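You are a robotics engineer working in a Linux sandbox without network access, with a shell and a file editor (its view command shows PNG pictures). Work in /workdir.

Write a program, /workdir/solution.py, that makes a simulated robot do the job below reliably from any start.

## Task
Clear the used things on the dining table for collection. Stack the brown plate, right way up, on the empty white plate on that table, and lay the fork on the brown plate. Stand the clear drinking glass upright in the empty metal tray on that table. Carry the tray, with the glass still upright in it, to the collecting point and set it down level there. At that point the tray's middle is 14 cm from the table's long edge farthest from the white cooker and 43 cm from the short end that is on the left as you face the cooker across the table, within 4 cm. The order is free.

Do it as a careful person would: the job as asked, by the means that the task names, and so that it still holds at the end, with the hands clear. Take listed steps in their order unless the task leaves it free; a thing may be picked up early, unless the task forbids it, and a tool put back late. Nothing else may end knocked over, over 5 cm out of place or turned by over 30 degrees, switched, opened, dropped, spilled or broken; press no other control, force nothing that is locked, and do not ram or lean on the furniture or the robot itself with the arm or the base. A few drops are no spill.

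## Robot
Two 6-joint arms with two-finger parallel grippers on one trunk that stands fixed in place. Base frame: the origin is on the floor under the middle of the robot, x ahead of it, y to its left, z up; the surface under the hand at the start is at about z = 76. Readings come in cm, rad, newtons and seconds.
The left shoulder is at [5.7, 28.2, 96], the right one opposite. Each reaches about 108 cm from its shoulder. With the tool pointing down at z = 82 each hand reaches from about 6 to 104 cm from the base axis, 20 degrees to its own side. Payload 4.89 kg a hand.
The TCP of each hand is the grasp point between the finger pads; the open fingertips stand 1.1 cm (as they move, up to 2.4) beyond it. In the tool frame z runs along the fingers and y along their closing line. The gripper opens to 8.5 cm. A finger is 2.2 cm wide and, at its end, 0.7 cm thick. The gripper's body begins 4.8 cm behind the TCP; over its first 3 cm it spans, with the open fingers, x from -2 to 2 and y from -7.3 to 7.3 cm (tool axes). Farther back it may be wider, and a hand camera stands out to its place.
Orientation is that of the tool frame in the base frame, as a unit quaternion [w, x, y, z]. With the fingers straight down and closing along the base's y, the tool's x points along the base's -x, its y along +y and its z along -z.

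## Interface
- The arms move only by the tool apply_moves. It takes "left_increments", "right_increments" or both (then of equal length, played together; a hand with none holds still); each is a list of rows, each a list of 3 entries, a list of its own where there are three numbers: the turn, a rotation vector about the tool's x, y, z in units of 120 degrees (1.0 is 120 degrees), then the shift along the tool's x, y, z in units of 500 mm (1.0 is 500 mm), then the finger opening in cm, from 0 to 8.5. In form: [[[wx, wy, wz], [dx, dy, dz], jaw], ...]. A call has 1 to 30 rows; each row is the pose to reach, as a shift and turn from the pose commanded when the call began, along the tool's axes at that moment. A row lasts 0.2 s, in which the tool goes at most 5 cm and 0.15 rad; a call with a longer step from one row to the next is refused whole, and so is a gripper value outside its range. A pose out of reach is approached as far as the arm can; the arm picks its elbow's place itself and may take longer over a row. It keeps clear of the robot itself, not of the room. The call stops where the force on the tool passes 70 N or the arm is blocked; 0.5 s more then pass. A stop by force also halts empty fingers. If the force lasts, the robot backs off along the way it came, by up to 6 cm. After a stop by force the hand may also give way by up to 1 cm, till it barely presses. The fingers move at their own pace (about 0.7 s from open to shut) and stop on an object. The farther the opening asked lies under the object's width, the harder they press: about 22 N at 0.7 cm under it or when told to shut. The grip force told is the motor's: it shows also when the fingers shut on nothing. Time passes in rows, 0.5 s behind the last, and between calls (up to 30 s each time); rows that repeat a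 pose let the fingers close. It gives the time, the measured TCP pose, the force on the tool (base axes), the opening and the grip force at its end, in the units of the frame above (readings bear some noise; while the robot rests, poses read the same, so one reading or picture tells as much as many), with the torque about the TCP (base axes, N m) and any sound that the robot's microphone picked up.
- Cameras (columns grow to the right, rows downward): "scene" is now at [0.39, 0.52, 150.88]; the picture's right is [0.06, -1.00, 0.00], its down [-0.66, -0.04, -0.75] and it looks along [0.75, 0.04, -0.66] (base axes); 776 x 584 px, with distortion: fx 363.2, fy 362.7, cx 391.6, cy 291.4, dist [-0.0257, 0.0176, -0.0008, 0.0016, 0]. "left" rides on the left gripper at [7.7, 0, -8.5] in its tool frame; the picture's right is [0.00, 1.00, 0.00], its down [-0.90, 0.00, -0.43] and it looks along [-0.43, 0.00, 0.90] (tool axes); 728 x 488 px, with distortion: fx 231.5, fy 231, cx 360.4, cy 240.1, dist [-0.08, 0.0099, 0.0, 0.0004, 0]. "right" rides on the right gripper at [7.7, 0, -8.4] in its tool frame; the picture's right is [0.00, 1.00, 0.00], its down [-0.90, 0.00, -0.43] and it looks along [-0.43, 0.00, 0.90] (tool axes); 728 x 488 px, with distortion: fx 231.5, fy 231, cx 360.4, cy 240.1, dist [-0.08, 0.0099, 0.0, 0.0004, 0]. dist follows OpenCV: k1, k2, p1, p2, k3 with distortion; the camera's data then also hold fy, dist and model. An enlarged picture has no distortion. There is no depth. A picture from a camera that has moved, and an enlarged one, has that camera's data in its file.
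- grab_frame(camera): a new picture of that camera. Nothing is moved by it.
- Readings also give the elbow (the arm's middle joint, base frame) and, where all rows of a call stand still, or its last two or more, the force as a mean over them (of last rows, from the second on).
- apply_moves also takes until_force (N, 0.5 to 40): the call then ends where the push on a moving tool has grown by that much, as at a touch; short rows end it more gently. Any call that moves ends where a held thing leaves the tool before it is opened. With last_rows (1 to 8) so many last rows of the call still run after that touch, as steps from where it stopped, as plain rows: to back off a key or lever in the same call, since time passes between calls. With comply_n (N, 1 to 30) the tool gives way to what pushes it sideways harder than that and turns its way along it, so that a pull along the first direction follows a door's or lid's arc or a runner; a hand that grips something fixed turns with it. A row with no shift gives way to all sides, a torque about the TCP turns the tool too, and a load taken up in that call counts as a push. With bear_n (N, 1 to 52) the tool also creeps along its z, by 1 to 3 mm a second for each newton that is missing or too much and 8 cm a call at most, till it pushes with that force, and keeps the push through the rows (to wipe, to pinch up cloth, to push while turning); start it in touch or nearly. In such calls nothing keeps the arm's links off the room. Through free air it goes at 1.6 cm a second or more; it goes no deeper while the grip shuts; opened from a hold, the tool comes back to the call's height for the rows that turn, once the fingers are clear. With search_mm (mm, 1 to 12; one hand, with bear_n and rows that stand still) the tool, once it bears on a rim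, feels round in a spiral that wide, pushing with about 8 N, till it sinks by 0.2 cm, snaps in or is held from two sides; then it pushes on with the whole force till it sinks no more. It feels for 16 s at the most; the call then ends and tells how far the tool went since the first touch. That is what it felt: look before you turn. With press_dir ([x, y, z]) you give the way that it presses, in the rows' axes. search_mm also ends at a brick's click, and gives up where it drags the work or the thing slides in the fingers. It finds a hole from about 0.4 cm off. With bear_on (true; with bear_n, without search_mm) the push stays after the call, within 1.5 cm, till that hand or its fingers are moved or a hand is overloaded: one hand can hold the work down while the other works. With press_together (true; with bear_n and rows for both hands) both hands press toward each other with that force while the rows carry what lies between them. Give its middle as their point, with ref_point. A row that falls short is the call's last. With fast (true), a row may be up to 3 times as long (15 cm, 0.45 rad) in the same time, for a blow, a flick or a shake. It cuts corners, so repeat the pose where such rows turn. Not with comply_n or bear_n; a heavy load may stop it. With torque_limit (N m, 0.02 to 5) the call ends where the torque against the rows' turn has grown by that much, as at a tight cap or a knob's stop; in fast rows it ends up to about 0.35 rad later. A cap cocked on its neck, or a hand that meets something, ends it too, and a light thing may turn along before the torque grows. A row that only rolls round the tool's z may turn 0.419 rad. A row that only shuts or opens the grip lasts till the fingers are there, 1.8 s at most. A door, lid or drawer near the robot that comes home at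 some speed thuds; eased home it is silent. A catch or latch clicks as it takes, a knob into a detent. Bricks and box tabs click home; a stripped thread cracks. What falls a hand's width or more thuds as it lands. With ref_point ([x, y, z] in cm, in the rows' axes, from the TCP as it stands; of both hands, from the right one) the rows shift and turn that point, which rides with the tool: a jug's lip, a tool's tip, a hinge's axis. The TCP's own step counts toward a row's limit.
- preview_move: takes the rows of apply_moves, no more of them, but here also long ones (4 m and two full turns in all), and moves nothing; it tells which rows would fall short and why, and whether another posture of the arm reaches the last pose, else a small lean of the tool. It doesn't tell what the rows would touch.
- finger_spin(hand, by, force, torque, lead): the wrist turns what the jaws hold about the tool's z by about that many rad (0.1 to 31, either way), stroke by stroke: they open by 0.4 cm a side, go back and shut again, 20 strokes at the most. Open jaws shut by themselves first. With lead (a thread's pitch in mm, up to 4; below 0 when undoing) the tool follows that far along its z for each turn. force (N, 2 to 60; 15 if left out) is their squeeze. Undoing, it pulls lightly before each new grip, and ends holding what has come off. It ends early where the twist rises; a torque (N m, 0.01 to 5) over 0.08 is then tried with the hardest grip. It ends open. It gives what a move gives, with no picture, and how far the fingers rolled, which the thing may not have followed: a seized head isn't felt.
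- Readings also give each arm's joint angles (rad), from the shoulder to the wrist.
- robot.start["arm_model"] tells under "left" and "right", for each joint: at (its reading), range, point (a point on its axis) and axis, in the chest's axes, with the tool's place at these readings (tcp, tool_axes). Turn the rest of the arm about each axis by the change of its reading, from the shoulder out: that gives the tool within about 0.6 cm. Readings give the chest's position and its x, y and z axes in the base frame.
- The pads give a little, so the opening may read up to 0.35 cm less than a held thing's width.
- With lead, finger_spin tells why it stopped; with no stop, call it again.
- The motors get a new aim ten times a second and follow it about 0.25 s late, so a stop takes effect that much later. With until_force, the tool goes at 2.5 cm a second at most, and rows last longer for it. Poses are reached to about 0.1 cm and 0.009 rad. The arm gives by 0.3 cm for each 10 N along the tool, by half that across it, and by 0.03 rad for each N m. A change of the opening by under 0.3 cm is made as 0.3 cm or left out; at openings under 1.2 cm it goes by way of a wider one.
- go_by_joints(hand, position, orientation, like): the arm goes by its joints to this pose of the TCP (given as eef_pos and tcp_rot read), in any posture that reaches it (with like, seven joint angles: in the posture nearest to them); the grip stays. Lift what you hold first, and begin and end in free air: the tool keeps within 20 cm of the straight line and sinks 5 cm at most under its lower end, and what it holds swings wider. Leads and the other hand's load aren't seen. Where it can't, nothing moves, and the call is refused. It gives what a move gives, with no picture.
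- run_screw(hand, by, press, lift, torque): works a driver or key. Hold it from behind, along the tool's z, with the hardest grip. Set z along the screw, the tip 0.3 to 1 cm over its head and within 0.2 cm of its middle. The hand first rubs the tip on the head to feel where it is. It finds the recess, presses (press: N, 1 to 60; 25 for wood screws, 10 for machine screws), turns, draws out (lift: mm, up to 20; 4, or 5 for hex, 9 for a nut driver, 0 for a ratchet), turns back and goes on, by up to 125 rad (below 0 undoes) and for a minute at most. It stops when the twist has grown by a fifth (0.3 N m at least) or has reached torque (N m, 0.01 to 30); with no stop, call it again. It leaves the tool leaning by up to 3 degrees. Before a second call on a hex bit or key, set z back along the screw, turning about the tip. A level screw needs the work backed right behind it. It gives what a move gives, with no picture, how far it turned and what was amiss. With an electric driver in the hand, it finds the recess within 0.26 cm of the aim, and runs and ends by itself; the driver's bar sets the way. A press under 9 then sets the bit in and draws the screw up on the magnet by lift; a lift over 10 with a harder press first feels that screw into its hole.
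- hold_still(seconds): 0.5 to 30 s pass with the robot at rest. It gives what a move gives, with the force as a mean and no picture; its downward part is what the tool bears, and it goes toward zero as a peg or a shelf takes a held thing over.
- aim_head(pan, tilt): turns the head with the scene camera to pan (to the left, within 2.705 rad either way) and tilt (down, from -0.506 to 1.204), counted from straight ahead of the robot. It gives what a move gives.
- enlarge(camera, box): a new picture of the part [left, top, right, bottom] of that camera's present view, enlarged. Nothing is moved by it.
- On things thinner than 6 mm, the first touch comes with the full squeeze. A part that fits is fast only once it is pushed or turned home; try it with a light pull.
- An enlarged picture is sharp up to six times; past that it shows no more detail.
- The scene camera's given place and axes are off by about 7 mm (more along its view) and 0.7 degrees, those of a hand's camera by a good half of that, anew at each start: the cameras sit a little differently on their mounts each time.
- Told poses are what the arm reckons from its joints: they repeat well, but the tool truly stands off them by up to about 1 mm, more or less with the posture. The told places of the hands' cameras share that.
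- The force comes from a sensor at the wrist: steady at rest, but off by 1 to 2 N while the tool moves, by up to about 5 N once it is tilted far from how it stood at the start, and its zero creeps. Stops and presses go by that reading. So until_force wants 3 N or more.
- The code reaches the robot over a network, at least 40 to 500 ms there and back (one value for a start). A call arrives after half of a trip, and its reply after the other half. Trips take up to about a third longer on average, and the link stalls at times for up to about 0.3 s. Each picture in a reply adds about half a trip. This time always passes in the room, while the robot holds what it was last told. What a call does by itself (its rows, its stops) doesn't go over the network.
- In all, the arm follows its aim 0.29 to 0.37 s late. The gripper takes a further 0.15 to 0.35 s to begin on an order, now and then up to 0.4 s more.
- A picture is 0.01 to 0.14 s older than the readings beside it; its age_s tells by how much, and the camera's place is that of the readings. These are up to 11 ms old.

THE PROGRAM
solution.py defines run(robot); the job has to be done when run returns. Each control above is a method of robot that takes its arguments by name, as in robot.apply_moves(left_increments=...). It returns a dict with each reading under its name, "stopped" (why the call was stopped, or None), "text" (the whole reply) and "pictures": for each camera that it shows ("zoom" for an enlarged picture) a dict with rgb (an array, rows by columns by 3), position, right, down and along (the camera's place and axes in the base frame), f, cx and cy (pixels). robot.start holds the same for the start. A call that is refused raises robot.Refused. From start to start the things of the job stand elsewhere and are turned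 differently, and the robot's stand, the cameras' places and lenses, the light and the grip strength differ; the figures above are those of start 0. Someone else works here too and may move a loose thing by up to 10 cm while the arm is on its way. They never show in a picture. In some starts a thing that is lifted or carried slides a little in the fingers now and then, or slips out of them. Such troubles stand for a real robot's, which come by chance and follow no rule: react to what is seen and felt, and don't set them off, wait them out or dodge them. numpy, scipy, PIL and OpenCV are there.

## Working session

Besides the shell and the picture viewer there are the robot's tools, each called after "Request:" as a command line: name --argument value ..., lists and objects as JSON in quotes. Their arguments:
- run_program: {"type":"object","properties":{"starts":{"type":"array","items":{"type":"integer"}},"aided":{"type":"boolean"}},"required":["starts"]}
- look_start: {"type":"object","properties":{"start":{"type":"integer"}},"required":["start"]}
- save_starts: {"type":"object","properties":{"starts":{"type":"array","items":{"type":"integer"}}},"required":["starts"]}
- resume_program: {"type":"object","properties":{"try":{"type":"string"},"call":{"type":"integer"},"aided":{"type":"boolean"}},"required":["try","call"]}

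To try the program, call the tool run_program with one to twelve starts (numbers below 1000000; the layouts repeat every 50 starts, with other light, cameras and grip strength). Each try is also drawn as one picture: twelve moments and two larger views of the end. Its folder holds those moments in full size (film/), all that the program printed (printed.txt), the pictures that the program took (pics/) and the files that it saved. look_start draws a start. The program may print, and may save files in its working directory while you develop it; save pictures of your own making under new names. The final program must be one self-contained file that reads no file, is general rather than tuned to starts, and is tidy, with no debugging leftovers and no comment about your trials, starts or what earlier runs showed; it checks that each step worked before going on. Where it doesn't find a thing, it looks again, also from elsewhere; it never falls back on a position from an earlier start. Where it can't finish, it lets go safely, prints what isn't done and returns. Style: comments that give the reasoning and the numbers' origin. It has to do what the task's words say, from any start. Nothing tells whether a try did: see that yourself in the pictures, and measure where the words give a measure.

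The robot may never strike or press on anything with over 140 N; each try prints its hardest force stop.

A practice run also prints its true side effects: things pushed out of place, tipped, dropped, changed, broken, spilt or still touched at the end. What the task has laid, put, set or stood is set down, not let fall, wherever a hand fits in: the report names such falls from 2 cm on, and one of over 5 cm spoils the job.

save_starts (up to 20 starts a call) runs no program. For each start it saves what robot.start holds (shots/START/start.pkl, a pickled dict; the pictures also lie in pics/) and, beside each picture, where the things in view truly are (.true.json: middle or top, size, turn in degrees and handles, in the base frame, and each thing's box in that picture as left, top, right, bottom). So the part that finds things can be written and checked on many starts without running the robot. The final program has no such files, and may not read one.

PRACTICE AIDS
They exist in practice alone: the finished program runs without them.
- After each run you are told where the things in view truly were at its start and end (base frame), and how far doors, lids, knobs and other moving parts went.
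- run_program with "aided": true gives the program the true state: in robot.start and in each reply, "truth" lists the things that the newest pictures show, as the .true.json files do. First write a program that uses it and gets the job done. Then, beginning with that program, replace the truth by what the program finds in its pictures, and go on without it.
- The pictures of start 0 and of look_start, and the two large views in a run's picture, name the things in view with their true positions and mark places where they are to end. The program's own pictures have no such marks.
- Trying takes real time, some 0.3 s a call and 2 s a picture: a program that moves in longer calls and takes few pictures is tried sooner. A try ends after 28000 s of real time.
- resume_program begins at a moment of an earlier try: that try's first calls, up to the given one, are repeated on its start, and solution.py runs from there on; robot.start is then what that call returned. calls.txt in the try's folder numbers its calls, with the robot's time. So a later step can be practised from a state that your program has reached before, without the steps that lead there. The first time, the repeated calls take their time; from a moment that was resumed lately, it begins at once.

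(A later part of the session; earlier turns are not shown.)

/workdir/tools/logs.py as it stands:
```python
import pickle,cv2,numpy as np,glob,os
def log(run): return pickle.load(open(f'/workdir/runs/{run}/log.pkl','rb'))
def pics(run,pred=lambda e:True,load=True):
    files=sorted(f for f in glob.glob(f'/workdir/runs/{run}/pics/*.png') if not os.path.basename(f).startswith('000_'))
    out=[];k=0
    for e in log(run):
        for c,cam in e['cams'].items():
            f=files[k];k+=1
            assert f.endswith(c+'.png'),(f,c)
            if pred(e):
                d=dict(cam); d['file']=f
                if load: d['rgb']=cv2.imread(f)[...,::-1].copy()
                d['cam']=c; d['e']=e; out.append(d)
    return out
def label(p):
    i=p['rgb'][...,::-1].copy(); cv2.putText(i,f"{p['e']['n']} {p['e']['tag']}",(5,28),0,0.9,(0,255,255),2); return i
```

```bash
cd /workdir; cat src/c2_eyes.py; cat src/c1_match.py
```

```text
def standing_things(view, corner):
    """Points in what else stands on the table: the basket, the mug, the jug and the bowl, which
    are straw, red or blue. Each is given half again the height that its outline shows, since
    its pale top may not count to that, and 15 cm at most."""
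    cell = 0.5
    points = plane(place(corner, (42, -65, 0)), (40, 63), TABLE_Z, cell)
    light, _ = view.top(points)
    smooth = cv2.GaussianBlur(light, (0, 0), 1.5)
    straw = (greenness(smooth) > np.median(greenness(smooth)) + 0.055) & (warmth(smooth) > 0.25)
    red = (greenness(light) < -0.15) & (light[..., 0] > 4.4)
    filled = np.zeros(points.shape[:2], np.uint8)
    for mask in (straw, red, warmth(light) < -0.25):
        mask = cv2.morphologyEx(mask.astype(np.uint8), cv2.MORPH_OPEN, np.ones((5, 5)))
        for outline in cv2.findContours(mask, cv2.RETR_EXTERNAL, cv2.CHAIN_APPROX_SIMPLE)[0]:
            if cv2.boundingRect(outline)[3] * cell > 8:     # what stands is drawn out; a stain is not
                cv2.fillConvexPoly(filled, cv2.convexHull(outline), 1)
    camera, columns, found = view.pose[:3, 3], points[::2, ::2][filled[::2, ::2] > 0], []
    above = camera[2] - TABLE_Z
    for height in range(16):
        behind = camera + (columns - camera) * above / (above - height / 1.5)
        at = ((behind - points[0, 0])[:, :2] / cell).T
        columns = columns[map_coordinates(filled, at, order=0, mode="nearest") > 0]
        found.append(columns + [0, 0, height])
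    return np.vstack(found)


def hiding(view, world, names):
    """The view with those things masked too."""
    points = [place(world[name], SURFACE[name]) for name in names if name in world]
    balls = [np.c_[p, np.full(len(p), 0.6)] for p in points]
    return View(view.pictures, view.pose, np.vstack([view.balls] + balls))


def locate(name, view, world, frame, half):
    """The pose of a thing that shows in that box or on what it belongs on; else None."""
    covers = {"white": ["brown"], "napkin": ["tray"], "fork": ["tray", "glass", "brown", "white"]}
    score, pose = find(name, hiding(view, world, covers.get(name, ())), frame, half, world.get(name))
    if name in RESTS_ON and RESTS_ON[name].below in world:
        # Seen aslant, a raised thing also fits on the table a little farther off: a tie goes to this.
        rest = RESTS_ON[name]
        raised = find(name, view, world[rest.below] @ shift(z=rest.rise), rest.half, world.get(name))
        if raised[0] * 1.1 > score:
            score, pose = raised
    return pose if score > PATTERNS[name].least else None


def check_fallen(change, world, last):
    """For a glass that isn't where it last was: see if it lies within 24 cm of there."""
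    fits = [find("fallen", change, shift(*last[:2, 3] + offset, TABLE_Z), (8, 8))
            for offset in product((-16, 0, 16), repeat=2)]
    score, pose = max(fits, key=lambda fit: fit[0])
    if "glass" in world:
        # An upright one was found. That is a mistake only if its rim is this one's mouth, facing
        # the camera; for an upright glass in turn looks like one that lies with its mouth away.
        rim, mouth = (place(inv(change.pose) @ p, (0, 0, GLASS_H)) for p in (world["glass"], pose @ FALLEN))
        if np.linalg.norm(mouth - rim * mouth[2] / rim[2]) > 2 or (inv(pose) @ change.pose)[0, 3] < 0:
            return
    if score > PATTERNS["fallen"].least:
        world["glass"] = pose @ FALLEN


def mount_errors(sightings):
    """How each camera truly sits, from sightings (camera, its told pose, thing, point seen).
    All sightings of one thing should agree to 0.15 cm, while a mount is off by about 0.5 cm and
    0.5 degrees on each axis. A hand camera's error turns with the wrist, which gives it away."""
    cameras = ("scene", "left", "right")
    names = np.array([name for _, _, name, _ in sightings])

    def errors(values):
        return {camera: shift(*six[:3]) @ spin(np.radians(six[3:]))
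                for camera, six in zip(cameras, values.reshape(3, 6))}

    def misfit(values):
        error, hits = errors(values), []
        for camera, told, _, point in sightings:
            pose = told @ error[camera]
            ray = pose[:3, :3] @ place(inv(told), point)
            hits.append((pose[:3, 3] + ray * (point[2] - pose[2, 3]) / ray[2])[:2])
        hits = np.array(hits)
        scatter = [hits[names == name] - hits[names == name].mean(0) for name in set(names)]
        return np.r_[np.vstack(scatter).ravel() / 0.15, values / 0.5]

    return errors(least_squares(misfit, np.zeros(18), loss="soft_l1", f_scale=1.5).x)


class Eyes:
    """The cameras. They fill in the world: a dict with the pose of each thing that has been
    found, that of the table's near left "corner", and points in the "others" on the table."""

    # All that the arms can reach, in three boxes; the head camera enlarges each about 3 times.
    TILES = [(shift(73, y, TABLE_Z), (30, 23)) for y in (44, 0, -44)]
    REACH = (shift(72, 0, TABLE_Z), (27, 58))

    def __init__(self, link, arms):
        self.link, self.arms = link, {arm.side: arm for arm in arms}
        self.lens = dict(link.state["pictures"])
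        self.mount = {side: inv(arm.pose) @ camera_pose(self.lens[side]) for side, arm in self.arms.items()}
        self.error = {camera: np.eye(4) for camera in self.lens}

    def view(self, camera, pictures):
        balls = np.vstack([arm.balls(arm.joints, arm.gap) for arm in self.arms.values()])
        return View(pictures, camera_pose(pictures[0]) @ self.error[camera], balls)

    def frame(self, camera):
        self.lens[camera] = self.link.call("grab_frame", camera=camera)["pictures"][camera]
        return self.view(camera, [self.lens[camera]])

    def zoom(self, camera, *boxes, height=5):
        """A view made of enlarged pictures of boxes (frame, half extent) of that height."""
        lens = self.lens[camera]
        told = self.arms[camera].pose @ self.mount[camera] if camera in self.arms else camera_pose(lens)
        size = np.array(lens["rgb"].shape[1::-1])
        pictures = []
        for frame, (x, y) in boxes:
            at = pixels(lens, told, place(frame, list(product((-x, x), (-y, y), (0, height)))))
            edges_px = np.r_[np.clip(at.min(0), 0, size - 60), np.clip(at.max(0), 60, size)]
            reply = self.link.call("enlarge", camera=camera, box=edges_px.astype(int).tolist())
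            pictures.append(reply["pictures"]["zoom"])
        return self.view(camera, pictures)

    def calibrate(self, hand_views):
        """Uncorrected, the cameras misplace things by up to 3 cm (head) and 1 cm (hands), which is
        more than a grip allows. The things themselves serve as marks to correct them by."""
        self.frame("scene")
        head, world, sightings = self.zoom("scene", *self.TILES), {}, []
        for name in THINGS:
            pattern = PATTERNS[name]
            covered = hiding(head, world, list(world) if name in ("white", "fork") else ())
            world[name] = find(name, covered, *self.REACH)[1]
            sightings.append(("scene", head.pose, name, place(world[name], (0, 0, pattern.height))))
            for camera, view in hand_views:
                if apart(world[name], view.pose) < 36:      # seen within 45 degrees of the vertical
                    score, pose = find(name, view, world[name], (4, 4))
                    if score > pattern.least:
                        sightings.append((camera, view.pose, name, place(pose, (0, 0, pattern.height))))
        self.error = mount_errors(sightings)

    def corner(self, camera):
        """The robot stands at the long edge that is farthest from the cooker and faces it, so the
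        collecting point is measured from the near left corner. A hand camera sees that from
        above; the head would take the table's front face for a part of its top."""
        below = shift(*self.arms[camera].pose[:2, 3], TABLE_Z) @ shift(-8, 16)
        score, pose = find("corner", self.zoom(camera, (below @ shift(8, -4), (20, 22))), below, (16, 20))
        return pose if score > PATTERNS["corner"].least else None

    def survey(self, world):
        """Bring the world up to date from the head camera; what it doesn't show is dropped."""
        world["others"] = standing_things(self.frame("scene"), world["corner"])
        view = self.zoom("scene", *self.TILES)
        stacked = "brown" in world and "white" in world and apart(world["brown"], world["white"]) < 5
        for name in (*THINGS, "napkin"):
            pose = locate(name, view, world, *tabletop(world))
            if pose is not None:
                world[name] = pose
            elif name != "white" or not stacked:
                world.pop(name, None)
            elif "brown" in world and apart(world["brown"], world["white"]) > 5:
                world["white"] = shift(*world["brown"][:2, 3], TABLE_Z)     # moved, and still under it
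        return view

    def search(self, hand, world):
        """Add what a hand's camera shows below it of the things that the world lacks."""
        missing = [name for name in THINGS if name not in world]
        view = self.frame(hand) if missing else None
        for name in missing:
            pose = locate(name, view, world, shift(73, self.arms[hand].pose[1, 3], TABLE_Z), (23, 30))
            if pose is not None:
                world[name] = pose

    def close(self, name, world, hand=None):
        """Look at one thing with the head camera, or with that of a hand near it. Gives its pose,
        or None. The box is 11 cm wide to each side, for the thing may have been moved by 10. A
        large thing shows best to the head; the hand sees it at a glancing angle or in part."""
        frame = shift(*world[name][:2, 3], TABLE_Z)
        size = {"glass": 8, "tray": 26}.get(name, 21)
        for camera in filter(None, (hand, "scene") if name in SMALL else ("scene", hand)):
            view = self.zoom(camera, (frame, (size, size)), height=PATTERNS[name].height + 1)
            pose = locate(name, view, world, frame, (11, 11))
            if pose is not None:
                return pose
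        return None

    def shifted_plate(self, expected):
        """How far the head camera sees the plate in the hand from where it should be."""
        frame = shift(*expected[:3, 3])
        score, pose = find("brown", self.zoom("scene", (frame, (16, 16))), frame, (4, 4), expected)
        return (pose - frame)[:3, 3] * (score > PATTERNS["brown"].least)

    def sunk_glass(self, hand, expected):
        """How far the glass in that hand has slid down. Its side next to the hand's camera is
        unrolled, and there the rim is a straight dark line. The measure is good to about 0.5 cm,
        and after 4 cm the glass would be past the fingertips."""
        view = self.frame(hand)
        x, y, _ = place(inv(expected), view.pose[:3, 3])
        angles = np.arctan2(y, x) + np.arange(-3.5, 3.5, CELL) / GLASS_R
        drops = np.arange(-0.6, 4.4, CELL)
        side = np.broadcast_arrays(GLASS_R * np.cos(angles), GLASS_R * np.sin(angles), GLASS_H - drops[:, None])
        light, free = view.top(place(expected, np.stack(side, -1)))
        lines = ((dark_line(light) + edges(light)[..., 0]) * free).sum(1) / np.maximum(free.sum(1), 1)
        drop = drops[np.argmax(lines)]
        return drop if drop > 0.6 and lines.max() > 0.9 else 0.0      # a clear rim gives 1.3 or more


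def tabletop(world):
    """The box of the table's top that the arms can reach."""
    return world["corner"] @ shift(29, -65), (27, 60)


# ---------------------------------------------------------------------------- finding things
# A picture is redrawn as seen from straight above at the height of a thing's rim. There the
# rim has its true size and shape whichever camera took it, so one pattern finds it.

CELL = 0.1                  # cm to a pixel of these top views
COARSE = 3                  # the search goes over every third pixel


def camera_pose(picture):
    pose = shift(*picture["position"])
    pose[:3, :3] = np.c_[picture["right"], picture["down"], picture["along"]]
    return pose


def pixels(picture, pose, points):
    ray = place(inv(pose), points)
    flat = np.clip(ray[..., :2] / np.maximum(ray[..., 2:], 0.01), -3, 3)
    k1, k2 = picture.get("dist", (0, 0))[:2]
    square = (flat ** 2).sum(-1, keepdims=True)
    focal = [picture["f"], picture.get("fy", picture["f"])]
    return flat * (1 + k1 * square + k2 * square ** 2) * focal + [picture["cx"], picture["cy"]]


def plane(centre, half, z, cell=CELL):
    xs, ys = (c + cell * np.arange(-round(h / cell), round(h / cell) + 1) for c, h in zip(centre, half))
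    return np.stack(np.broadcast_arrays(xs[:, None], ys[None, :], z), -1)


class View:
    """Pictures taken from one pose. The balls (x, y, z, radius) hide what lies behind them."""

    def __init__(self, pictures, pose, balls=()):
        self.pictures, self.pose, self.balls = pictures, pose, np.reshape(balls, (-1, 4))

    def top(self, points):
        """Colours at a grid of points, and which of them are in free view. Where pictures
        overlap they fade into each other, for each has its own exposure."""
        colour, weight, free = 0, 0, False
        centres, radii = self.balls[:, :3], self.balls[:, 3]
        depths = place(inv(self.pose), centres)[:, 2]
        for picture in self.pictures:
            rows, columns = picture["rgb"].shape[:2]
            mask = np.ones((rows, columns), np.uint8)
            for (u, v), radius, depth in zip(pixels(picture, self.pose, centres), radii, depths):
                if depth > radius + 1:
                    cv2.circle(mask, (int(u), int(v)), int((radius + 0.3) * picture["f"] / depth), 0, -1)
            at = pixels(picture, self.pose, points).astype(np.float32)
            inside = np.minimum(at, np.float32([columns, rows]) - at).min(-1).clip(1e-3)[..., None]
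            colour += inside * cv2.remap(picture["rgb"], at, None, cv2.INTER_LINEAR,
                                         borderMode=cv2.BORDER_REPLICATE)
            weight += inside
            free |= cv2.remap(mask, at, None, cv2.INTER_NEAREST) > 0
        return np.log(colour / weight + 12), free       # 12 grey levels drown the grain in the dark


class Change:
    """What differs between a view and an earlier one from the same pose."""

    def __init__(self, view, earlier):
        self.view, self.earlier, self.pose = view, earlier, view.pose

    def top(self, points):
        light, free = self.view.top(points)
        change = light - self.earlier.top(points)[0]
        return change - np.median(change, axis=(0, 1)), free    # the median is the exposure's share


def blur(image, cm):
    return cv2.GaussianBlur(image, (0, 0), cm / CELL)


def ramp(value, low, high):
    return np.clip((value - low) / (high - low), 0, 1)


def edges(light):
    """Cosine and sine of twice the direction across an edge, fading out for faint ones. Wood
    grain and wicker then cancel round a closed outline, and a faint rim counts like a bold one."""
    dx, dy = np.gradient(blur(light, 0.06), CELL, axis=(0, 1))
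    xx, yy, xy = (blur((a * b).mean(-1), 0.08) for a, b in ((dx, dx), (dy, dy), (dx, dy)))
    return np.dstack([xx - yy, 2 * xy]) / (xx + yy + 0.5 ** 2)[..., None]


def dent(image, width):
    """How far streaks up to that wide lie under their surroundings."""
    size = int(width / CELL) | 1
    disc = cv2.getStructuringElement(cv2.MORPH_ELLIPSE, (size, size))
    return cv2.morphologyEx(blur(image, 0.05), cv2.MORPH_BLACKHAT, disc)


def warmth(light):
    """Red over blue: about 1 for the wood, 0 for white and steel."""
    return light[..., 0] - light[..., 2]


def greenness(light):
    """Green over the mean of red and blue: about 0 for white and steel."""
    return light[..., 1] - (light[..., 0] + light[..., 2]) / 2


# The tones: each says from 0 to 1 how much a spot looks like a thing. They work on the logarithm
# of the light, so a colour is a difference that shade and exposure don't change.

def pale(light):
    return ramp(warmth(light), 0.6, 0.35)


def white(light):
    """Pale, not green, and bright: over 90 to 140 grey levels."""
    return pale(light) * ramp(light[..., 1], 4.6, 5.0) * ramp(greenness(light), 0.1, 0.04)


def glaze_line(light):
    """A fine dark line runs round the brown plate. The white plate has one too, so white counts
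    against it."""
    chalk = ramp(warmth(light), 0.4, 0.2) * ramp(light[..., 1], 4.6, 5.0)
    return ramp(dent(light[..., 0], 0.6), 0.02, 0.15) - 2.5 * chalk


def steel(light):
    """Pale and not green, at any brightness, for it mirrors the room."""
    return pale(light) * ramp(blur(greenness(light), 0.5), 0.08, 0.03)


def cloth(light):
    """The napkin's green and white checks, 3.5 cm from one to the next."""
    green_nearby = cv2.dilate(blur(greenness(light), 0.2), np.ones((31, 31)))
    return ramp(warmth(light), 0.35, 0.2) * ramp(green_nearby, 0.05, 0.1)


def metal_bar(light):
    """The fork is less red than both the wood and the brown plate, and mostly darker."""
    redness = blur(light[..., 0] - light[..., 1], 0.08)
    return 0.7 * ramp(dent(redness, 2.8), 0.02, 0.12) + 0.3 * ramp(dent(light[..., 0], 2.8), 0.1, 0.45)


def dark_line(light):
    """The rim of the glass bends the light away, and shows as a line under 0.7 cm wide."""
    return ramp(dent(light[..., 1], 0.7), 0.05, 0.45)


def haze(change):
    """Glass makes the wood behind it a little paler than it was."""
    return ramp(-blur(warmth(change), 0.15), 0.02, 0.12)


def brighter(light):
    """Than the 2 cm around it."""
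    return ramp(light[..., 1] - blur(light[..., 1], 2.0), -0.25, 0.25)


def stroke(points, edge=0.0, tone=0.0):
    """A line of a pattern as rows (x, y, direction across it, weight of an edge along it,
    weight of the thing's tone on it)."""
    dx, dy = np.gradient(points[:, :2], axis=0).T
    return np.c_[points[:, :2], np.arctan2(dx, -dy), np.tile([edge, tone], (len(points), 1)) / len(points)]


def ring(radius, **weights):
    return stroke(circle(radius, 0, 120), **weights)


def box(length, width, corner, grown, **weights):
    return stroke(rounded_box(length + 2 * grown, width + 2 * grown, max(corner + grown, 0.1), 0, 200), **weights)


def bar(start, end, **weights):
    return stroke(np.linspace(start, end, 40), **weights)


@dataclass(frozen=True)
class Pattern:
    height: float           # of the outline over the thing's foot
    tone: callable          # what sets the thing off from its surroundings, from 0 to 1
    turns: range            # the yaws to try; they span the thing's symmetry
    least: float            # about 0.6 of a clear view's score: less is not taken for the thing
    strokes: list


# Strokes of positive weight lie on the thing's lines; those of negative weight lie beside them,
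# so that clutter, which has edges everywhere, scores nothing.
ROUND = range(1)
RIM = [ring(10.3, edge=0.5), ring(11.0, edge=0.5)]
PATTERNS = {
    "white": Pattern(PLATE_H, white, ROUND, 0.7,
                     RIM + [ring(9.4, edge=-0.3), ring(11.9, edge=-0.3),
                            ring(5, tone=0.2), ring(10.7, tone=0.4), ring(11.6, tone=-0.4)]),
    # Its outer ring is wide, for when stacked the white plate's rim shows right beside it.
    "brown": Pattern(PLATE_H, glaze_line, ROUND, 0.42,
                     RIM + [ring(9.2, edge=-0.4), ring(12.6, edge=-0.2), ring(10.45, tone=0.4)]),
    # The tray's flange is 0.9 cm wide, centred on its nominal outline.
    "tray": Pattern(TRAY_H, steel, range(0, 180, 4), 0.62,
                    [box(TRAY_L, TRAY_W, 1.8, grown, edge=edge, tone=tone) for grown, edge, tone in
                     ((-1.2, -0.2, 0.1), (-0.45, 0.4, 0), (0, 0, 0.4), (0.45, 0.5, 0), (1.2, -0.3, -0.5))]),
    "napkin": Pattern(0.1, cloth, range(-45, 45, 3), 0.35,
                      [box(NAPKIN, NAPKIN, 0, grown, edge=edge, tone=tone) for grown, edge, tone in
                       ((-4, 0, 0.2), (-1, 0, 0.2), (-0.4, 0, 0.2), (0, 0.2, 0), (0.4, 0, -0.3), (1, 0, -0.3))]),
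    # The handle is 1.4 cm wide and ends at x = 0.5, the neck at 4; the head is 2.2 cm wide.
    "fork": Pattern(0.6, metal_bar, range(0, 360, 6), 0.68,
                    [bar((x0, side * y), (x1, side * y), edge=edge / 2, tone=tone / 2)
                     for side in (-1, 1) for x0, x1, y, edge, tone in
                     ((-8.8, 0.3, 0.3, 0, 0.4), (-8.8, 0.3, 0.7, 0.3, 0), (-8.8, 0.3, 1.4, -0.2, -0.4),
                      (1.0, 3.6, 0.15, 0.15, 0.15), (1.0, 3.6, 0.8, -0.1, -0.15),
                      (4.2, 5.2, 0.8, 0.05, 0.15), (4.2, 8.8, 1.9, -0.1, -0.2),
                      (5.4, 8.8, 0.3, 0.1, 0.05), (5.4, 8.8, 0.9, 0.1, 0.05))]
                    + [bar((x, -y), (x, y), edge=0.07) for x, y in ((-9.1, 0.5), (0.5, 0.6), (4.0, 1.0))]
                    + [bar((x, 0), (x * 1.15, 0), edge=-0.08, tone=-0.08) for x in (-9.8, 9.8)]),
    # The rim is a thin dark ring. It is round at this height only if the glass stands upright.
    "glass": Pattern(GLASS_H, dark_line, ROUND, 0.45,
                     [ring(3.2, edge=0.6, tone=0.6), ring(2.6, edge=-0.15, tone=-0.3),
                      ring(3.8, edge=-0.15, tone=-0.3)]),
    # The glass on its side is fainter than the wood's grain, so it is sought in a Change. Its
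    # strokes depend on the way it is seen: fallen_glass draws them.
    "fallen": Pattern(GLASS_R, haze, range(0, 360, 8), 0.45, []),
    # The table's top is brighter than the floor and the chairs. One edge alone scores 0.7.
    "corner": Pattern(0, brighter, range(-14, 15, 2), 0.9,
                      [bar((inward, -inward), end, edge=edge, tone=tone) for inward, edge, tone in
                       ((1.5, 0, 0.2), (0.5, 0, 0.3), (0, 0.2, 0), (-0.5, 0, -0.3), (-1.5, 0, -0.2))
                       for end in ((inward, -24), (18, -inward))]),
}


def fallen_glass(ray):
    """The strokes of a glass that lies, as seen along that ray: its two sides and its two ends."""
    def seen(points, **weights):
        points = place(FALLEN, points)
        return stroke(points - ray * (points[:, 2:] - GLASS_R) / ray[2], **weights)

    def end(z, grown=0.0):
        return circle(np.interp(z, *GLASS_WALL) + grown - 0.1, z, 80)

    x, y, along = ray @ FALLEN[:3, :3]
    near, far, outward = (GLASS_H, 0, 0.5) if along < 0 else (0, GLASS_H, -0.5)
    z = np.linspace(0, GLASS_H, 40)[:, None]
    across = np.array([-y, x, 0]) / np.hypot(x, y)
    sides = [seen(z * [0, 0, 1] + side * (np.interp(z, *GLASS_WALL) + grown) * across, edge=edge, tone=tone)
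             for side in (-1, 1) for grown, edge, tone in
             ((-1.5, 0, 0.15), (-0.5, 0, 0.15), (-0.1, 0.15, 0), (0.7, -0.15, -0.3))]
    return sides + [seen(end(near), edge=0.15), seen(end(near + outward, 0.6), edge=-0.1),
                    seen(end(far), edge=0.15)]


def find(name, view, frame, half, expected=None):
    """Search for a thing that stands in a box: frame is the box's middle, at the height of the
    thing's foot, and half its half extent. Gives (score, pose). A find where the thing was
    expected counts a fifth more."""
    pattern = PATTERNS[name]
    ray = place(frame, (0, 0, pattern.height)) - view.pose[:3, 3]

    def drawn(yaw):
        return np.vstack(pattern.strokes or fallen_glass(ray @ turn("z", yaw)[:3, :3]))

    reach = max(np.linalg.norm(drawn(yaw)[:, :2], axis=1).max() for yaw in pattern.turns)
    points = plane(frame[:2, 3], np.abs(frame[:2, :2]) @ half + reach, frame[2, 3] + pattern.height)
    light, free = view.top(points)
    fields = np.dstack([edges(light), pattern.tone(light), np.ones_like(free)]) * free[..., None]
    fields = np.ascontiguousarray(fields.transpose(2, 0, 1), np.float32)

    def laid(yaw):
        """The pattern's points when turned, and their weights on the four fields."""
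        strokes = drawn(yaw)
        across, edge, tone = 2 * (strokes[:, 2] + np.radians(yaw)), strokes[:, 3], strokes[:, 4]
        size = np.abs(edge) + np.abs(tone)
        return (strokes[:, :2] @ turn("z", yaw)[:2, :2].T,
                (edge * np.cos(across), edge * np.sin(across), tone, size / size.sum()))

    def score(sums):
        """Up to a quarter of a thing may be hidden at no loss."""
        return sum(sums[:3]) / np.maximum(sums[3], 0.75)

    def refine(x, y, yaw):
        def misfit(step):
            offsets, weights = laid(yaw + 8 * step[2])      # 8 degrees move a rim by about 1 cm
            at = ((offsets + (x, y) + step[:2] - points[0, 0, :2]) / CELL).T
            return -score([map_coordinates(f, at, order=1) @ w for f, w in zip(fields, weights)])

        fit = minimize(misfit, np.zeros(3), method="Nelder-Mead",
                       options=dict(initial_simplex=0.2 * np.eye(4, 3, -1), xatol=0.01, fatol=1e-3))
        pose = level(x + fit.x[0], y + fit.x[1], frame[2, 3], yaw + 8 * fit.x[2])
        pose = alike(name, pose, frame if expected is None else expected)
        return -fit.fun * (1.2 if expected is not None and moved(name, pose, expected) < 3 else 1), pose

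    cell = CELL * COARSE
    coarse = [cv2.blur(field, (COARSE, COARSE))[::COARSE, ::COARSE] for field in fields]
    middles = points[::COARSE, ::COARSE]
    bins = cell * (np.arange(-round(reach / cell) - 1, round(reach / cell) + 1) + 0.5)
    scores = []
    for yaw in pattern.turns:
        offsets, weights = laid(yaw)
        scores.append(score([cv2.filter2D(field, -1, np.histogram2d(*offsets.T, bins, weights=w)[0])
                             for field, w in zip(coarse, weights)]))
    scores = np.where((np.abs(place(inv(frame), middles)[..., :2]) <= half).all(-1), scores, -9)
    peaks = np.argwhere(scores == maximum_filter(scores, 7))
    peaks = peaks[np.argsort(-scores[tuple(peaks.T)])[:6]]
    return max((refine(*middles[i, j, :2], pattern.turns[k]) for k, i, j in peaks), key=lambda fit: fit[0])


def alike(name, pose, other):
    """Of the poses in which a symmetric thing looks the same, the one turned most like other."""
    period = {"fork": 360, "fallen": 360, "corner": 360, "tray": 180, "napkin": 90}.get(name, 0.01)
    return pose @ turn("z", period * round(yaw_of(inv(pose) @ other) / period))


def moved(name, pose, other):
    """How far the ends of a thing lie apart in two poses, seen from above."""
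    ends = [(-9, 0, 0), (9, 0, 0)]
    return np.linalg.norm((place(alike(name, pose, other), ends) - place(other, ends))[:, :2], axis=1).max()
```

```bash
cd /workdir; cat src/a_geometry.py src/b_arm.py; ls tools dev; cat build.sh
```

```text
"""Clear the dining table: glass into the tray, brown plate onto the white one, fork onto the
brown plate, tray to the collecting point.

The program repeats one cycle: survey the table with the head camera, choose a step that is
still open, measure its thing from close by, move it, and survey again. So every step is checked,
and a thing that was moved, has slipped or has fallen over is simply taken up where it now is.
If the tray stands on a corner of the napkin, it is freed from that first, and the napkin is slid
back at the end.

Lengths are in cm and angles in degrees (joints: rad). A pose is a 4 x 4 matrix in the base frame.
"""
from collections import Counter
from contextlib import suppress
from dataclasses import dataclass
from itertools import product

import cv2
import numpy as np
from scipy.ndimage import map_coordinates, maximum_filter, maximum_filter1d, uniform_filter1d
from scipy.optimize import least_squares, minimize
from scipy.spatial import cKDTree
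from scipy.spatial.transform import Rotation

TABLE_Z = 76.0              # given height of the surface under the hands
FROM_LONG_EDGE = 14.0       # the collecting point, as the task words it
FROM_LEFT_END = 43.0
OPEN = 8.5                  # widest opening of the fingers


# ---------------------------------------------------------------------------- poses

def shift(x=0.0, y=0.0, z=0.0):
    pose = np.eye(4)
    pose[:3, 3] = x, y, z
    return pose


def turn(axis, degrees):
    i, j = {"x": (1, 2), "y": (2, 0), "z": (0, 1)}[axis]
    c, s = np.cos(np.radians(degrees)), np.sin(np.radians(degrees))
    pose = np.eye(4)
    pose[i, i], pose[i, j], pose[j, i], pose[j, j] = c, -s, s, c
    return pose


def spin(rotvec):
    pose = np.eye(4)
    pose[:3, :3] = cv2.Rodrigues(np.array(rotvec, float))[0]
    return pose


def rotvec(pose):
    return Rotation.from_matrix(pose[:3, :3]).as_rotvec()


def inv(pose):
    return np.linalg.inv(pose)


def place(pose, points):
    """Points given in the frame of pose, in the base frame."""
    return np.asarray(points, float) @ pose[:3, :3].T + pose[:3, 3]


def level(x, y, z, yaw=0.0):
    return shift(x, y, z) @ turn("z", yaw)


def yaw_of(pose):
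    return np.degrees(np.arctan2(pose[1, 0], pose[0, 0]))


def upright(pose):
    return pose[2, 2] > 0.7


def apart(a, b):
    """Distance between two poses as seen from above."""
    return np.linalg.norm(a[:2, 3] - b[:2, 3])


def blend(a, b, share):
    pose = a @ spin(share * rotvec(inv(a) @ b))
    pose[:3, 3] = a[:3, 3] + share * (b[:3, 3] - a[:3, 3])
    return pose


DOWN = turn("y", 180)       # fingers straight down, hand camera on the side of -x


def leaning(degrees):
    """Fingers down and leaning towards +x by that much; they close along y."""
    return turn("y", -degrees) @ DOWN


# ---------------------------------------------------------------------------- the things
# Each has its origin under its middle; the tray's length and the fork's tines lie along +x.

PLATE_R, PLATE_H = 11.0, 2.6        # rim of either plate
GLASS_R, GLASS_H = 3.3, 9.5
GLASS_WALL = (0, 7), (2.4, GLASS_R)     # heights and radii of its taper; above that it is straight
TRAY_L, TRAY_W, TRAY_H = 28.0, 19.0, 4.5
TRAY_FLOOR = 0.4
NAPKIN = 24.0                       # a square, lying open beside the tray or partly under it
FORK_L = 18.2
THINGS = ("brown", "white", "tray", "glass", "fork")     # the plates go by their colours
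SMALL = ("glass", "fork")           # these show best to a hand's camera
# A glass that has fallen over, in a level frame under its middle with x towards its rim.
FALLEN = shift(-GLASS_H / 2, 0, 2.4) @ turn("y", 83)


@dataclass(frozen=True)
class Rest:
    below: str          # what a thing is to end on
    rise: float         # how much higher than that its foot is then
    half: tuple         # half extent of the box round that one's middle in which it lies on it


RESTS_ON = {
    "glass": Rest("tray", TRAY_FLOOR, (TRAY_L / 2 - 2.5, TRAY_W / 2 - 2.5)),
    "brown": Rest("white", 0.9, (5, 5)),        # nested, rim over rim
    "fork": Rest("brown", 1.7, (7, 7)),         # its ends bridge the dish
}


def circle(radius, z, count=None):
    angle = np.linspace(0, 2 * np.pi, count or int(2 * np.pi * radius) + 1, endpoint=False)
    return np.stack([radius * np.cos(angle), radius * np.sin(angle), np.full_like(angle, z)], 1)


def rounded_box(length, width, corner, z, count=96):
    """Evenly spaced points round a rectangle with rounded corners."""
    arc = circle(corner, z, 64) @ turn("z", 180 / 64)[:3, :3].T
    arc[:, :2] += np.sign(arc[:, :2]) * [length / 2 - corner, width / 2 - corner]
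    loop = np.vstack([arc, arc[:1]])
    along = np.r_[0, np.cumsum(np.linalg.norm(np.diff(loop, axis=0), axis=1))]
    at = np.linspace(0, along[-1], count, endpoint=False)
    return np.stack([np.interp(at, along, loop[:, k]) for k in range(3)], 1)


def grid(xs, ys, z=0.0):
    return np.array([(x, y, z) for x in xs for y in ys], float)


_DISH = np.vstack([circle(r, np.interp(r, [6.0, PLATE_R], [0.2, PLATE_H]))
                   for r in np.linspace(1, PLATE_R, 9)])
# Points about 1 cm apart on each thing's surface, for keeping clear of it.
SURFACE = {
    "brown": _DISH,
    "white": _DISH,
    "glass": np.vstack([circle(np.interp(z, *GLASS_WALL), z) for z in np.linspace(0, GLASS_H, 9)]),
    "tray": np.vstack([rounded_box(TRAY_L - 0.3 * d, TRAY_W - 0.3 * d, 1.5, TRAY_H - d)
                       for d in np.linspace(0, TRAY_H, 5)]
                      + [grid(np.arange(-12, 13, 1.5), np.arange(-7.5, 8, 1.5), TRAY_FLOOR)]),
    "fork": np.vstack([grid(np.linspace(-FORK_L / 2, FORK_L / 2, 19), [-0.7, 0.7], z)
                       for z in (0.0, 0.8)]),
}


# ---------------------------------------------------------------------------- the arms

def fingertip(jaw):
    """How far the fingertips stand beyond the TCP: they ride on links 5.75 cm long, which
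    gives the stated 1.1 cm when open and 2.4 cm when shut."""
    return np.sqrt(5.75 ** 2 - (jaw / 2 - 0.55) ** 2) - 3.3


def gripper_balls(jaw):
    """The gripper and its camera as balls (x, y, z, radius) in the tool frame."""
    tip, half = fingertip(jaw), jaw / 2
    knuckle = (5.55 + 0.65 * (jaw / OPEN) ** 0.5, -6.4 - 2.4 * jaw / OPEN)
    outline = np.array([(half + 0.35, tip - 0.35, 0.35), (half + 0.6, tip - 3.0, 0.6),
                        (half + 2.55, tip - 5.1, 0.6), (*knuckle, 0.6)])
    inner_link = np.linspace((half + 1.2, tip - 4.4, 1.0), (2.2, -6.0, 1.2), 4)
    side = np.vstack([np.linspace(a, b, 4) for a, b in zip(outline, outline[1:])] + [inner_link])
    balls = [(x, sign * y, z, r) for y, z, r in side for sign in (-1, 1) for x in (-0.75, 0.75)]
    balls += [(0, y, -6.8, 2.0) for y in (-2.5, 0, 2.5)]
    balls += [(0, 0, z, 4.2) for z in (-10.5, -14, -17.5, -21, -24.2, -26.5)]
    balls += [(8.2, 0, -9.7, 2.9)]
    return np.array(balls)


class Arm:
    """One arm: its kinematics (a UR type, solved in closed form with the elbow up) and moves."""

    def __init__(self, link, side):
        self.link, self.side = link, side
        self.sign = 1 if side == "left" else -1
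        self.jaw = OPEN
        model = link.state["arm_model"][side]
        point, axis = np.array(model["point"]), np.array(model["axis"])
        self.limits = np.array(model["range"])[[0, 1, 3, 4, 5, 6]]
        self.base = point[0] + link.state["chest position"]

        def across(vector, direction):
            return np.linalg.norm(np.cross(vector, direction))

        self.upper = across(point[3] - point[1], axis[1])
        self.fore = across(point[4] - point[3], axis[1])
        self.sideways = (point[5] - point[0]) @ axis[1]
        self.wrist = across(point[6] - point[5], axis[6])
        self.tool = across(np.array(model["tcp"]) - point[5], axis[5])

    def reading(self, name):
        return self.link.state[f"{self.side}_{name}"]

    @property
    def pose(self):
        w, x, y, z = self.reading("tcp_rot")
        return shift(*self.reading("eef_pos")) @ spin(Rotation.from_quat([x, y, z, w]).as_rotvec())

    @property
    def joints(self):
        return np.array(self.reading("joint angles"))[[0, 1, 3, 4, 5, 6]]

    @property
    def gap(self):
        return self.reading("finger_gap")

    @property
    def holding(self):
        """Told to shut, and kept apart by something; the thinnest is the tray's 0.3 cm wall."""
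        return self.jaw == 0 and self.gap > 0.15

    def frames(self, q):
        """Poses of the shoulder, elbow, first wrist joint and TCP at the joint angles q."""
        q = np.degrees(q)
        shoulder = shift(*self.base) @ turn("z", -self.sign * q[0]) @ turn("y", q[1])
        elbow = shoulder @ shift(z=self.upper) @ turn("y", q[2])
        wrist = elbow @ shift(0, self.sideways, self.fore) @ turn("y", -q[3])
        tool = (wrist @ shift(x=self.wrist) @ turn("x", self.sign * (q[4] - 90))
                @ shift(z=-self.tool) @ turn("z", self.sign * q[5]) @ DOWN)
        return shoulder, elbow, wrist, tool

    def solve(self, pose):
        """Joint angles for a TCP pose, or None. The arm stays 1 cm short of full stretch, 0.12 rad
        off the joints' ends and 21 degrees off the wrist's singular posture, and a low wrist
        stays 19 cm ahead of the shoulder, clear of the robot's platform."""
        x, z = pose[:3, 0], pose[:3, 2]
        centre = pose[:3, 3] - self.tool * z - self.base
        distance = np.hypot(centre[0], centre[1])
        if distance < 2 * abs(self.sideways):
            return None
        pan = np.arctan2(centre[1], centre[0]) - np.arcsin(self.sideways / distance)
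        ahead = np.array([np.cos(pan), np.sin(pan), 0])
        left = np.array([-ahead[1], ahead[0], 0])
        if abs(z @ left) > 0.93:
            return None
        axis = np.cross(z, left)
        axis /= np.linalg.norm(axis)
        wrist = centre - self.wrist * axis
        out, up = wrist @ ahead, wrist[2]
        a, b = self.upper, self.fore
        if np.hypot(out, up) > a + b - 1.0 or (wrist[0] < 19 and up < 0):
            return None
        elbow = np.arccos((out ** 2 + up ** 2 - a * a - b * b) / (2 * a * b))
        lift = np.arctan2(out, up) - np.arctan2(b * np.sin(elbow), a + b * np.cos(elbow))
        pitch = np.arctan2(-axis[2], axis @ ahead)
        roll = np.arctan2(np.cross(axis, x) @ z, -axis @ x)
        q = np.array([-self.sign * pan, lift, elbow, lift + elbow - pitch,
                      np.pi / 2 + self.sign * np.arcsin(z @ left), self.sign * roll])
        inside = (q > self.limits[:, 0] + 0.12) & (q < self.limits[:, 1] - 0.12)
        return q if inside.all() else None

    def balls(self, q, jaw):
        """The whole arm as balls (x, y, z, radius) in the base frame."""
        shoulder, elbow, wrist, tool = self.frames(q)
        balls = gripper_balls(jaw)
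        balls[:, :3] = place(tool, balls[:, :3])
        s = self.sideways
        for frame, start, end, radius in ((wrist, (-2, 0, 0), (self.wrist, 0, 0), 4.3),
                                          (wrist, (0, 0, 0), (0, -1.1 * s, 0), 4.3),
                                          (elbow, (0, 0, 0), (0, 0, self.fore), 5.0),
                                          (elbow, (0, 0, 0), (0, 1.1 * s, 0), 6.5),
                                          (shoulder, (0, s, 0), (0, s, self.upper), 6.5)):
            count = int(np.linalg.norm(np.subtract(end, start)) / 3.5) + 2
            centres = place(frame, np.linspace(start, end, count))
            balls = np.vstack([balls, np.c_[centres, np.full(count, radius)]])
        return balls

    def play(self, poses, **options):
        """One row of apply_moves for each pose: turns in units of 120 degrees, shifts of 50 cm.
        False if the robot ended the call early."""
        here = inv(self.pose)
        rows = [[(rotvec(here @ pose) / np.radians(120)).tolist(),
                 ((here @ pose)[:3, 3] / 50).tolist(), float(self.jaw)] for pose in poses]
        return not self.link.call("apply_moves", **{self.side + "_increments": rows}, **options)["stopped"]

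    def follow(self, corners, step=4.0, swing=7.0, **guard):
        """Go through the poses at up to step cm and swing degrees a row, with a gentle start
        and stop. False if the robot ended the move early."""
        corners = [self.pose] + list(corners)
        lengths = [max(np.linalg.norm(b[:3, 3] - a[:3, 3]) / step,
                       np.degrees(np.linalg.norm(rotvec(inv(a) @ b))) / swing, 1e-3)
                   for a, b in zip(corners, corners[1:])]
        along = np.r_[0, np.cumsum(lengths)]
        count = int(np.ceil(along[-1]))
        if count > 28:                                  # a call has 30 rows at most
            middle = np.interp(min(27, count / 2), along, range(len(corners)))
            k = int(middle)
            stop = blend(corners[k], corners[k + 1], middle - k)
            return (self.follow(corners[1:k + 1] + [stop], step, swing, **guard)
                    and self.follow(corners[k + 1:], step, swing, **guard))
        pace = np.ones(1) if count == 1 else np.r_[0.3, 0.7, np.ones(count - 2), 0.7, 0.3]
        at = np.interp(np.cumsum(pace) / pace.sum() * along[-1], along, range(len(corners)))
        index = np.minimum(at.astype(int), len(corners) - 2)
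        poses = [blend(corners[k], corners[k + 1], a - k) for k, a in zip(index, at)]
        return self.play(poses, **guard)

    def reached(self, pose, within=1.0):
        return np.linalg.norm((self.pose - pose)[:3, 3]) < within

    def touch(self, pose, force):
        """Creep towards pose; True if something pushed back with that force on the way."""
        return not self.follow([pose], step=0.35, swing=2.0, until_force=force)

    def lower(self):
        """Straight down till what is held stands on something."""
        self.touch(shift(z=TABLE_Z - self.pose[2, 3]) @ self.pose, 4)

    def set_jaw(self, jaw, pose=None):
        """Open or shut the fingers, and wait the second that they take to start and arrive."""
        self.jaw = jaw
        self.play([self.pose if pose is None else pose] * 5)


class Link:
    """The robot's controls, and its newest readings."""

    def __init__(self, robot):
        self.robot = robot
        self.state = dict(robot.start)

    def call(self, control, **arguments):
        reply = getattr(self.robot, control)(**arguments)
        self.state.update(reply)
        return reply
dev:
d1.py
e1.py
e2.py
e3.py
e4.py
e5.py
g1.py
lib0.py
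logger.py
old_job.py
truth_eyes.py
x1.py
x10.py
x11.py
x2.py
x3.py
x4.py
x5.py
x6.py
x7.py
x8.py
x9.py
x_fallen.py
x_fallen2.py
xhead.py

tools:
an.sh
dv.py
ed.py
ev0.py
ev1.py
ev2.py
ev3.py
ev4.py
ev5.py
ev6.py
ev7.py
ev8.py
ev9.py
evf.py
fallen.py
lint.py
logs.py
n.sh
odd.py
rv.py
seatsim.py
sheet.py
smoke.py
tk.py
tp.py
truth.py
#!/bin/bash
cd /workdir
S="src/a_geometry.py src/b_arm.py src/c1_match.py src/c2_eyes.py src/d_plan.py src/e_job.py"
case $1 in
 dev) cat $S dev/logger.py $2 > solution.py;;
 final) cat $S > solution.py;;
esac
python3 -m py_compile solution.py && wc -l solution.py; python3 -m pyflakes solution.py 2>/dev/null | head; date
```

```bash
cd /workdir; cat tools/rv.py; echo ------; cat dev/logger.py; echo ------; cat tools/seatsim.py; echo -----; cat tools/an.sh; cat tools/ed.py; cat runs/050_start777777/pics/080_scene.json | head -c 900
```

```text
"""Replay of logged views with the current source."""
import sys,glob,pickle,time; sys.path.insert(0,'/workdir/tools')
from logs import *; from sheet import sheet
exec(''.join(open(f'/workdir/src/{n}.py').read() for n in('a_geometry','b_arm','c1_match','c2_eyes','d_plan','e_job')))
class _R: pass
def link_at(run,e):
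    r=_R(); r.start=pickle.load(open(f"/workdir/shots/{int(run.split('start')[1])%50}/start.pkl",'rb')); L=Link(r); A=[Arm(L,'left'),Arm(L,'right')]; L.state.update(e['state']); return L,A
def snaps(run): return pickle.load(open(f'/workdir/runs/{run}/snap.pkl','rb'))
def things(e):
    T=e['truth']; out={}; pl=[t for t in T if t['name']=='plate']
    for t in T:
        k={'fork':'fork','glass':'glass','baking tin':'tray','dinner place':'place','green napkin':'napkin'}.get(t['name'])
        if k: out[k]=t
    if len(pl)==2: out['brown'],out['white']=pl
    return out
def pose_of(t):
    if 'own_corners' in t:
        c=np.array(t['own_corners']); d=c[3]+c[2]-c[0]-c[1]; return level(*t['centre'][:2],76,np.degrees(np.arctan2(d[1],d[0])))
    return level(*t['centre'][:2],t['foot_top_z'][0],t['yaw'])
def view_of(run,ps,error=None):
    e=ps[0]['e']; cam=e['kw']['camera']; error=error or snaps(run)[0]['error']
    for p in ps:
        if 'rgb' not in p: p['rgb']=cv2.imread(p['file'])[...,::-1].copy()
    A=link_at(run,e)[1]
    return View(ps,camera_pose(ps[0])@error[cam],np.vstack([a.balls(a.joints,a.gap) for a in A]))
def surveys(run):
    ps=pics(run,lambda e:e['tag']=='survey' and e['control']=='enlarge',load=False)
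    return [ps[i:i+3] for i in range(0,len(ps),3)]
def tagged(run,tag): return pics(run,lambda e:e['tag']==tag,load=False)
def runs(pat): return sorted(r.split('/')[-1] for r in glob.glob(f'/workdir/runs/{pat}') if glob.glob(r+'/snap.pkl'))
def topimg(view,c,half,z,px=0.05):
    light,free=view.top(plane(c,(half,half),z,px)); im=np.clip(np.exp(light)-12,0,255).astype(np.uint8)[::-1,::-1,::-1].copy(); im[~free[::-1,::-1]]//=2; return im
------


import pickle, time
_N=[0]
def _p(*a): print(f'[{_N[0]}]',*a,file=open('notes.txt','a'))
_LOG=[]; _TAG=[None]; _TRUTH={}
_call=Link.call
def _truth(T):
    out={}; pl=[t for t in T if t['name']=='plate']
    for t in T:
        k={'fork':'fork','glass':'glass','baking tin':'tray','green napkin':'napkin','dinner place':'place'}.get(t['name'])
        if k: out[k]=t
    if len(pl)==2: out['brown'],out['white']=pl
    elif pl:
        w=_TRUTH.get('white'); out['white' if w is not None and pl[0]['foot_top_z'][0]<76.2 and np.hypot(*(np.array(pl[0]['centre'][:2])-w['centre'][:2]))<3 else 'brown']=pl[0]
    _TRUTH.update(out)
def _err(name,pose):
    if pose is None: return 'None'
    s=f'({pose[0,3]:.1f},{pose[1,3]:.1f},{pose[2,3]:.1f}'+(f' y{yaw_of(pose):.0f})' if name in('fork','tray','napkin','corner') else ')')
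    t=_TRUTH.get(name)
    if t is not None and 'centre' in t:
        d=pose[:2,3]-t['centre'][:2]; s+=f'e{np.hypot(*d):.1f}'+('!!' if np.hypot(*d)>0.8 else '')
    return s
def _logged(self,control,**kw):
    _N[0]+=1
    try: r=_call(self,control,**kw)
    except Exception as x:
        _p('  REFUSED',control,str(x)[:200]); raise
    e={k:v for k,v in r.items() if k not in('pictures',)}
    e['n']=_N[0]; e['control']=control; e['kw']={k:(v if 'increments' not in k else len(v)) for k,v in kw.items()}
    e['cams']={c:{k:v for k,v in p.items() if k!='rgb'} for c,p in r.get('pictures',{}).items()}
    e['tag']=_TAG[0]
    e['state']={k:v for k,v in self.state.items() if k not in('pictures','truth','text','arm_model')}
    if 'truth' in r and e['cams']: _truth(r['truth'])
    _LOG.append(e); pickle.dump(_LOG,open('log.pkl','wb'))
    if r.get('stopped') and 'as much as was asked' not in r['stopped']: _p('  STOP',r['stopped'][:110])
    if r.get('sound') or r.get('sounds'): _p('  SOUND',r.get('sound'),r.get('sounds'))
    return r
Link.call=_logged
_SC=[]; _SNAP=[]
_find=find
def find(name,*a,**k):
    r=_find(name,*a,**k); _SC.append((name,r[0])); return r
def _scores(name=None):
    s=' '.join(f'{n[:2]}{v:.2f}' for n,v in _SC); _SC.clear(); return s
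def _wrap(cls,name,after):
    f=getattr(cls,name)
    def g(self,*a,**k):
        old=_TAG[0]; _TAG[0]=name+(':'+a[0] if a and isinstance(a[0],str) else ''); t=time.process_time()
        r=f(self,*a,**k); _TAG[0]=old
        after(self,r,time.process_time()-t,*a); return r
    setattr(cls,name,g)
def _w(world): return ' '.join(f'{n}{_err(n,world.get(n))}' for n in(*THINGS,'napkin'))
def _snap(job): _SNAP.append(dict(n=_N[0],world=dict(job.world),error=job.eyes.error,attempts=dict(job.attempts))); pickle.dump(_SNAP,open('snap.pkl','wb'))
_wrap(Eyes,'calibrate',lambda s,r,t,*a:_p('calibrate',f'{t:.0f}s',_scores()))
_wrap(Eyes,'corner',lambda s,r,t,*a:_p('corner',_err('corner',r),_scores()))
_wrap(Eyes,'survey',lambda s,r,t,w:_p('SURVEY',f'{t:.0f}s',_w(w),'|',_scores()))
_wrap(Eyes,'search',lambda s,r,t,h,w:_p(' SEARCH',h,_w(w),'|',_scores()))
_wrap(Eyes,'close',lambda s,r,t,n,w,*a:_p('  close',n,_err(n,r),'' if r is None else f'moved {moved(n,r,w[n]):.1f}',_scores()))
_wrap(Eyes,'shifted_plate',lambda s,r,t,x:_p('  held',_err('brown',shift(*r)@x),'exp',_err('brown',x),'true z',_TRUTH.get('brown',{}).get('foot_top_z'),_scores()))
_wrap(Eyes,'sunk_glass',lambda s,r,t,h,x:_p(f'  sunk {r:.1f} true',f"{x[2,3]-_TRUTH['glass']['foot_top_z'][0]:.1f}" if 'glass' in _TRUTH else ''))
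def _plan(s,r,t,kind,name,*a):
    if not r: return _p(' plan',kind,name,'none',f'{t:.0f}s')
    z=(s.world[name]@r.grip)[:3,2]; _snap(s)
    _p('PLAN',kind,name,r.arm.side,f'lean {np.degrees(np.arccos(-z[2])):.0f} to ({r.goal[0,3]:.1f},{r.goal[1,3]:.1f}) turn {yaw_of(inv(s.world[name])@r.goal):.0f} {t:.0f}s')
_wrap(Job,'plan',_plan)
def _f(a): return f'gap {a.gap:.2f} F {np.round(a.reading("force"),1).tolist()}'
_wrap(Job,'approach',lambda s,r,t,p:r or _p('  approach FAILED'))
_wrap(Job,'take',lambda s,r,t,p:_p('  take',r or 'FAILED',_f(p.arm),f'short {np.linalg.norm((p.arm.pose-s.world[p.name]@p.grip)[:3,3]):.2f}'))
_wrap(Job,'carry',lambda s,r,t,p,way,*a:_p('  carry',r or 'FAILED',_f(p.arm),way and f'h{max(q[2,3] for q in way)-76:.1f}'))
_wrap(Job,'set_down',lambda s,r,t,p:_p('  set_down',r or 'FAILED',_f(p.arm),f'dz {p.arm.pose[2,3]-p.release[2,3]:.2f}'))
_wrap(Job,'pull',lambda s,r,t,p:_p('  pulled',_f(p.arm),f'to go {apart(p.arm.pose,p.goal@p.hold):.1f}'))
_wrap(Job,'slide',lambda s,r,t,p:_p('  slid'))
_wrap(Job,'travel',lambda s,r,t,*a:r or _p('  travel FAILED'))
_wrap(Job,'let_go',lambda *a:None)
------
import sys,re; sys.path.insert(0,'/workdir/tools')
from rv import *
from multiprocessing import Pool
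def one(a):
    run,s=a
    r=type('R',(),{})(); r.start=pickle.load(open(f"/workdir/shots/{int(run.split('start')[1])%50}/start.pkl",'rb'))
    j=Job(r); j.world=dict(s['world']); t=time.time(); p=j.choose(); k=list(j.attempts)
    out=f"{run} {s['n']} {k} {p and p.arm.side} {time.time()-t:.0f}s"
    if p and p.hook is not None:
        w=route(p,j.world)[1]; c=p.hook
        o0,o1=[(inv(q)@c)[:3,3] for q in(j.world['tray'],p.goal)]
        floor=sum((place(b@inv(a),c[:3,3])-c[:3,3]) for a,b in zip(w,w[1:]))
        out+=f" h{max(q[2,3] for q in w)-76:.1f} turn {yaw_of(inv(j.world['tray'])@p.goal):.0f} o {np.round(o0[:2])}->{np.round(o1[:2])} floor(diag frame) {np.round((c[:3,:3].T@floor)[:2])} corner {np.round(c[:2,3])} {yaw_of(c):.0f}"
    return out
jobs=[];seen=set()
for run in runs('03[3-9]*'):
    for s in snaps(run):
        w=s['world']
        if caught_corner(w) is not None and not {'brown','fork'}&set(open_steps(w)) and 'glass' in w and not rests('glass',w):
            key=(int(run.split('start')[1])%50,*np.round(w['tray'][:2,3]/3),*np.round(w['glass'][:2,3]/3))
            if key not in seen: seen.add(key); jobs.append((run,s))
with Pool(4) as P:
    for o in P.imap(one,jobs): print(o,flush=True)
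-----
#!/bin/bash
# anomalies of a batch
for r in /workdir/runs/$1*; do echo "== $(basename $r): $(grep PLAN $r/notes.txt | awk '{printf "%s-%s ",$3,$4}' | sed 's/goal-//g')"; grep -h "FAILED\|STOP\|SOUND\|None\|e[2-9]\.[0-9]!!\|e1[0-9]\.[0-9]!!\|sunk [0-9.]* true [12]\|sunk [12]\|REFUSED" $r/notes.txt | sed -e 's/ | .*//' -e 's/,76\.0//g' | sed -E 's/ [a-z]+\([^)]*\)e[01]\.[0-9]!?!?( |$)/ /g; s/ [a-z]+\([^)]*\)e[01]\.[0-9]!?!?( |$)/ /g' | cut -c1-130 | head -${2:-14}; done
A,B,C1,C2,D,E=[f'/workdir/src/{n}.py' for n in('a_geometry','b_arm','c1_match','c2_eyes','d_plan','e_job')]
def sub(path,old,new):
    s=open(path).read(); assert s.count(old)==1,(path,old,s.count(old)); open(path,'w').write(s.replace(old,new))
def between(path,start,end,new):
    s=open(path).read(); assert s.count(start)==1,(path,start,s.count(start)); i=s.index(start); j=s.index(end,i) if end else len(s); open(path,'w').write(s[:i]+new+s[j:])
{"position": [0.03, 0.0, 150.22], "right": [-0.0003, -1.0, 0.0], "down": [-0.7162, 0.0002, -0.6979], "along": [0.6979, -0.0003, -0.7162], "f": 341.6, "cx": 391.6, "cy": 291.4, "fy": 341.2, "dist": [-0.0257, 0.0176, -0.0008, 0.0016, 0], "model": "radial", "age_s": 0.051}
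```

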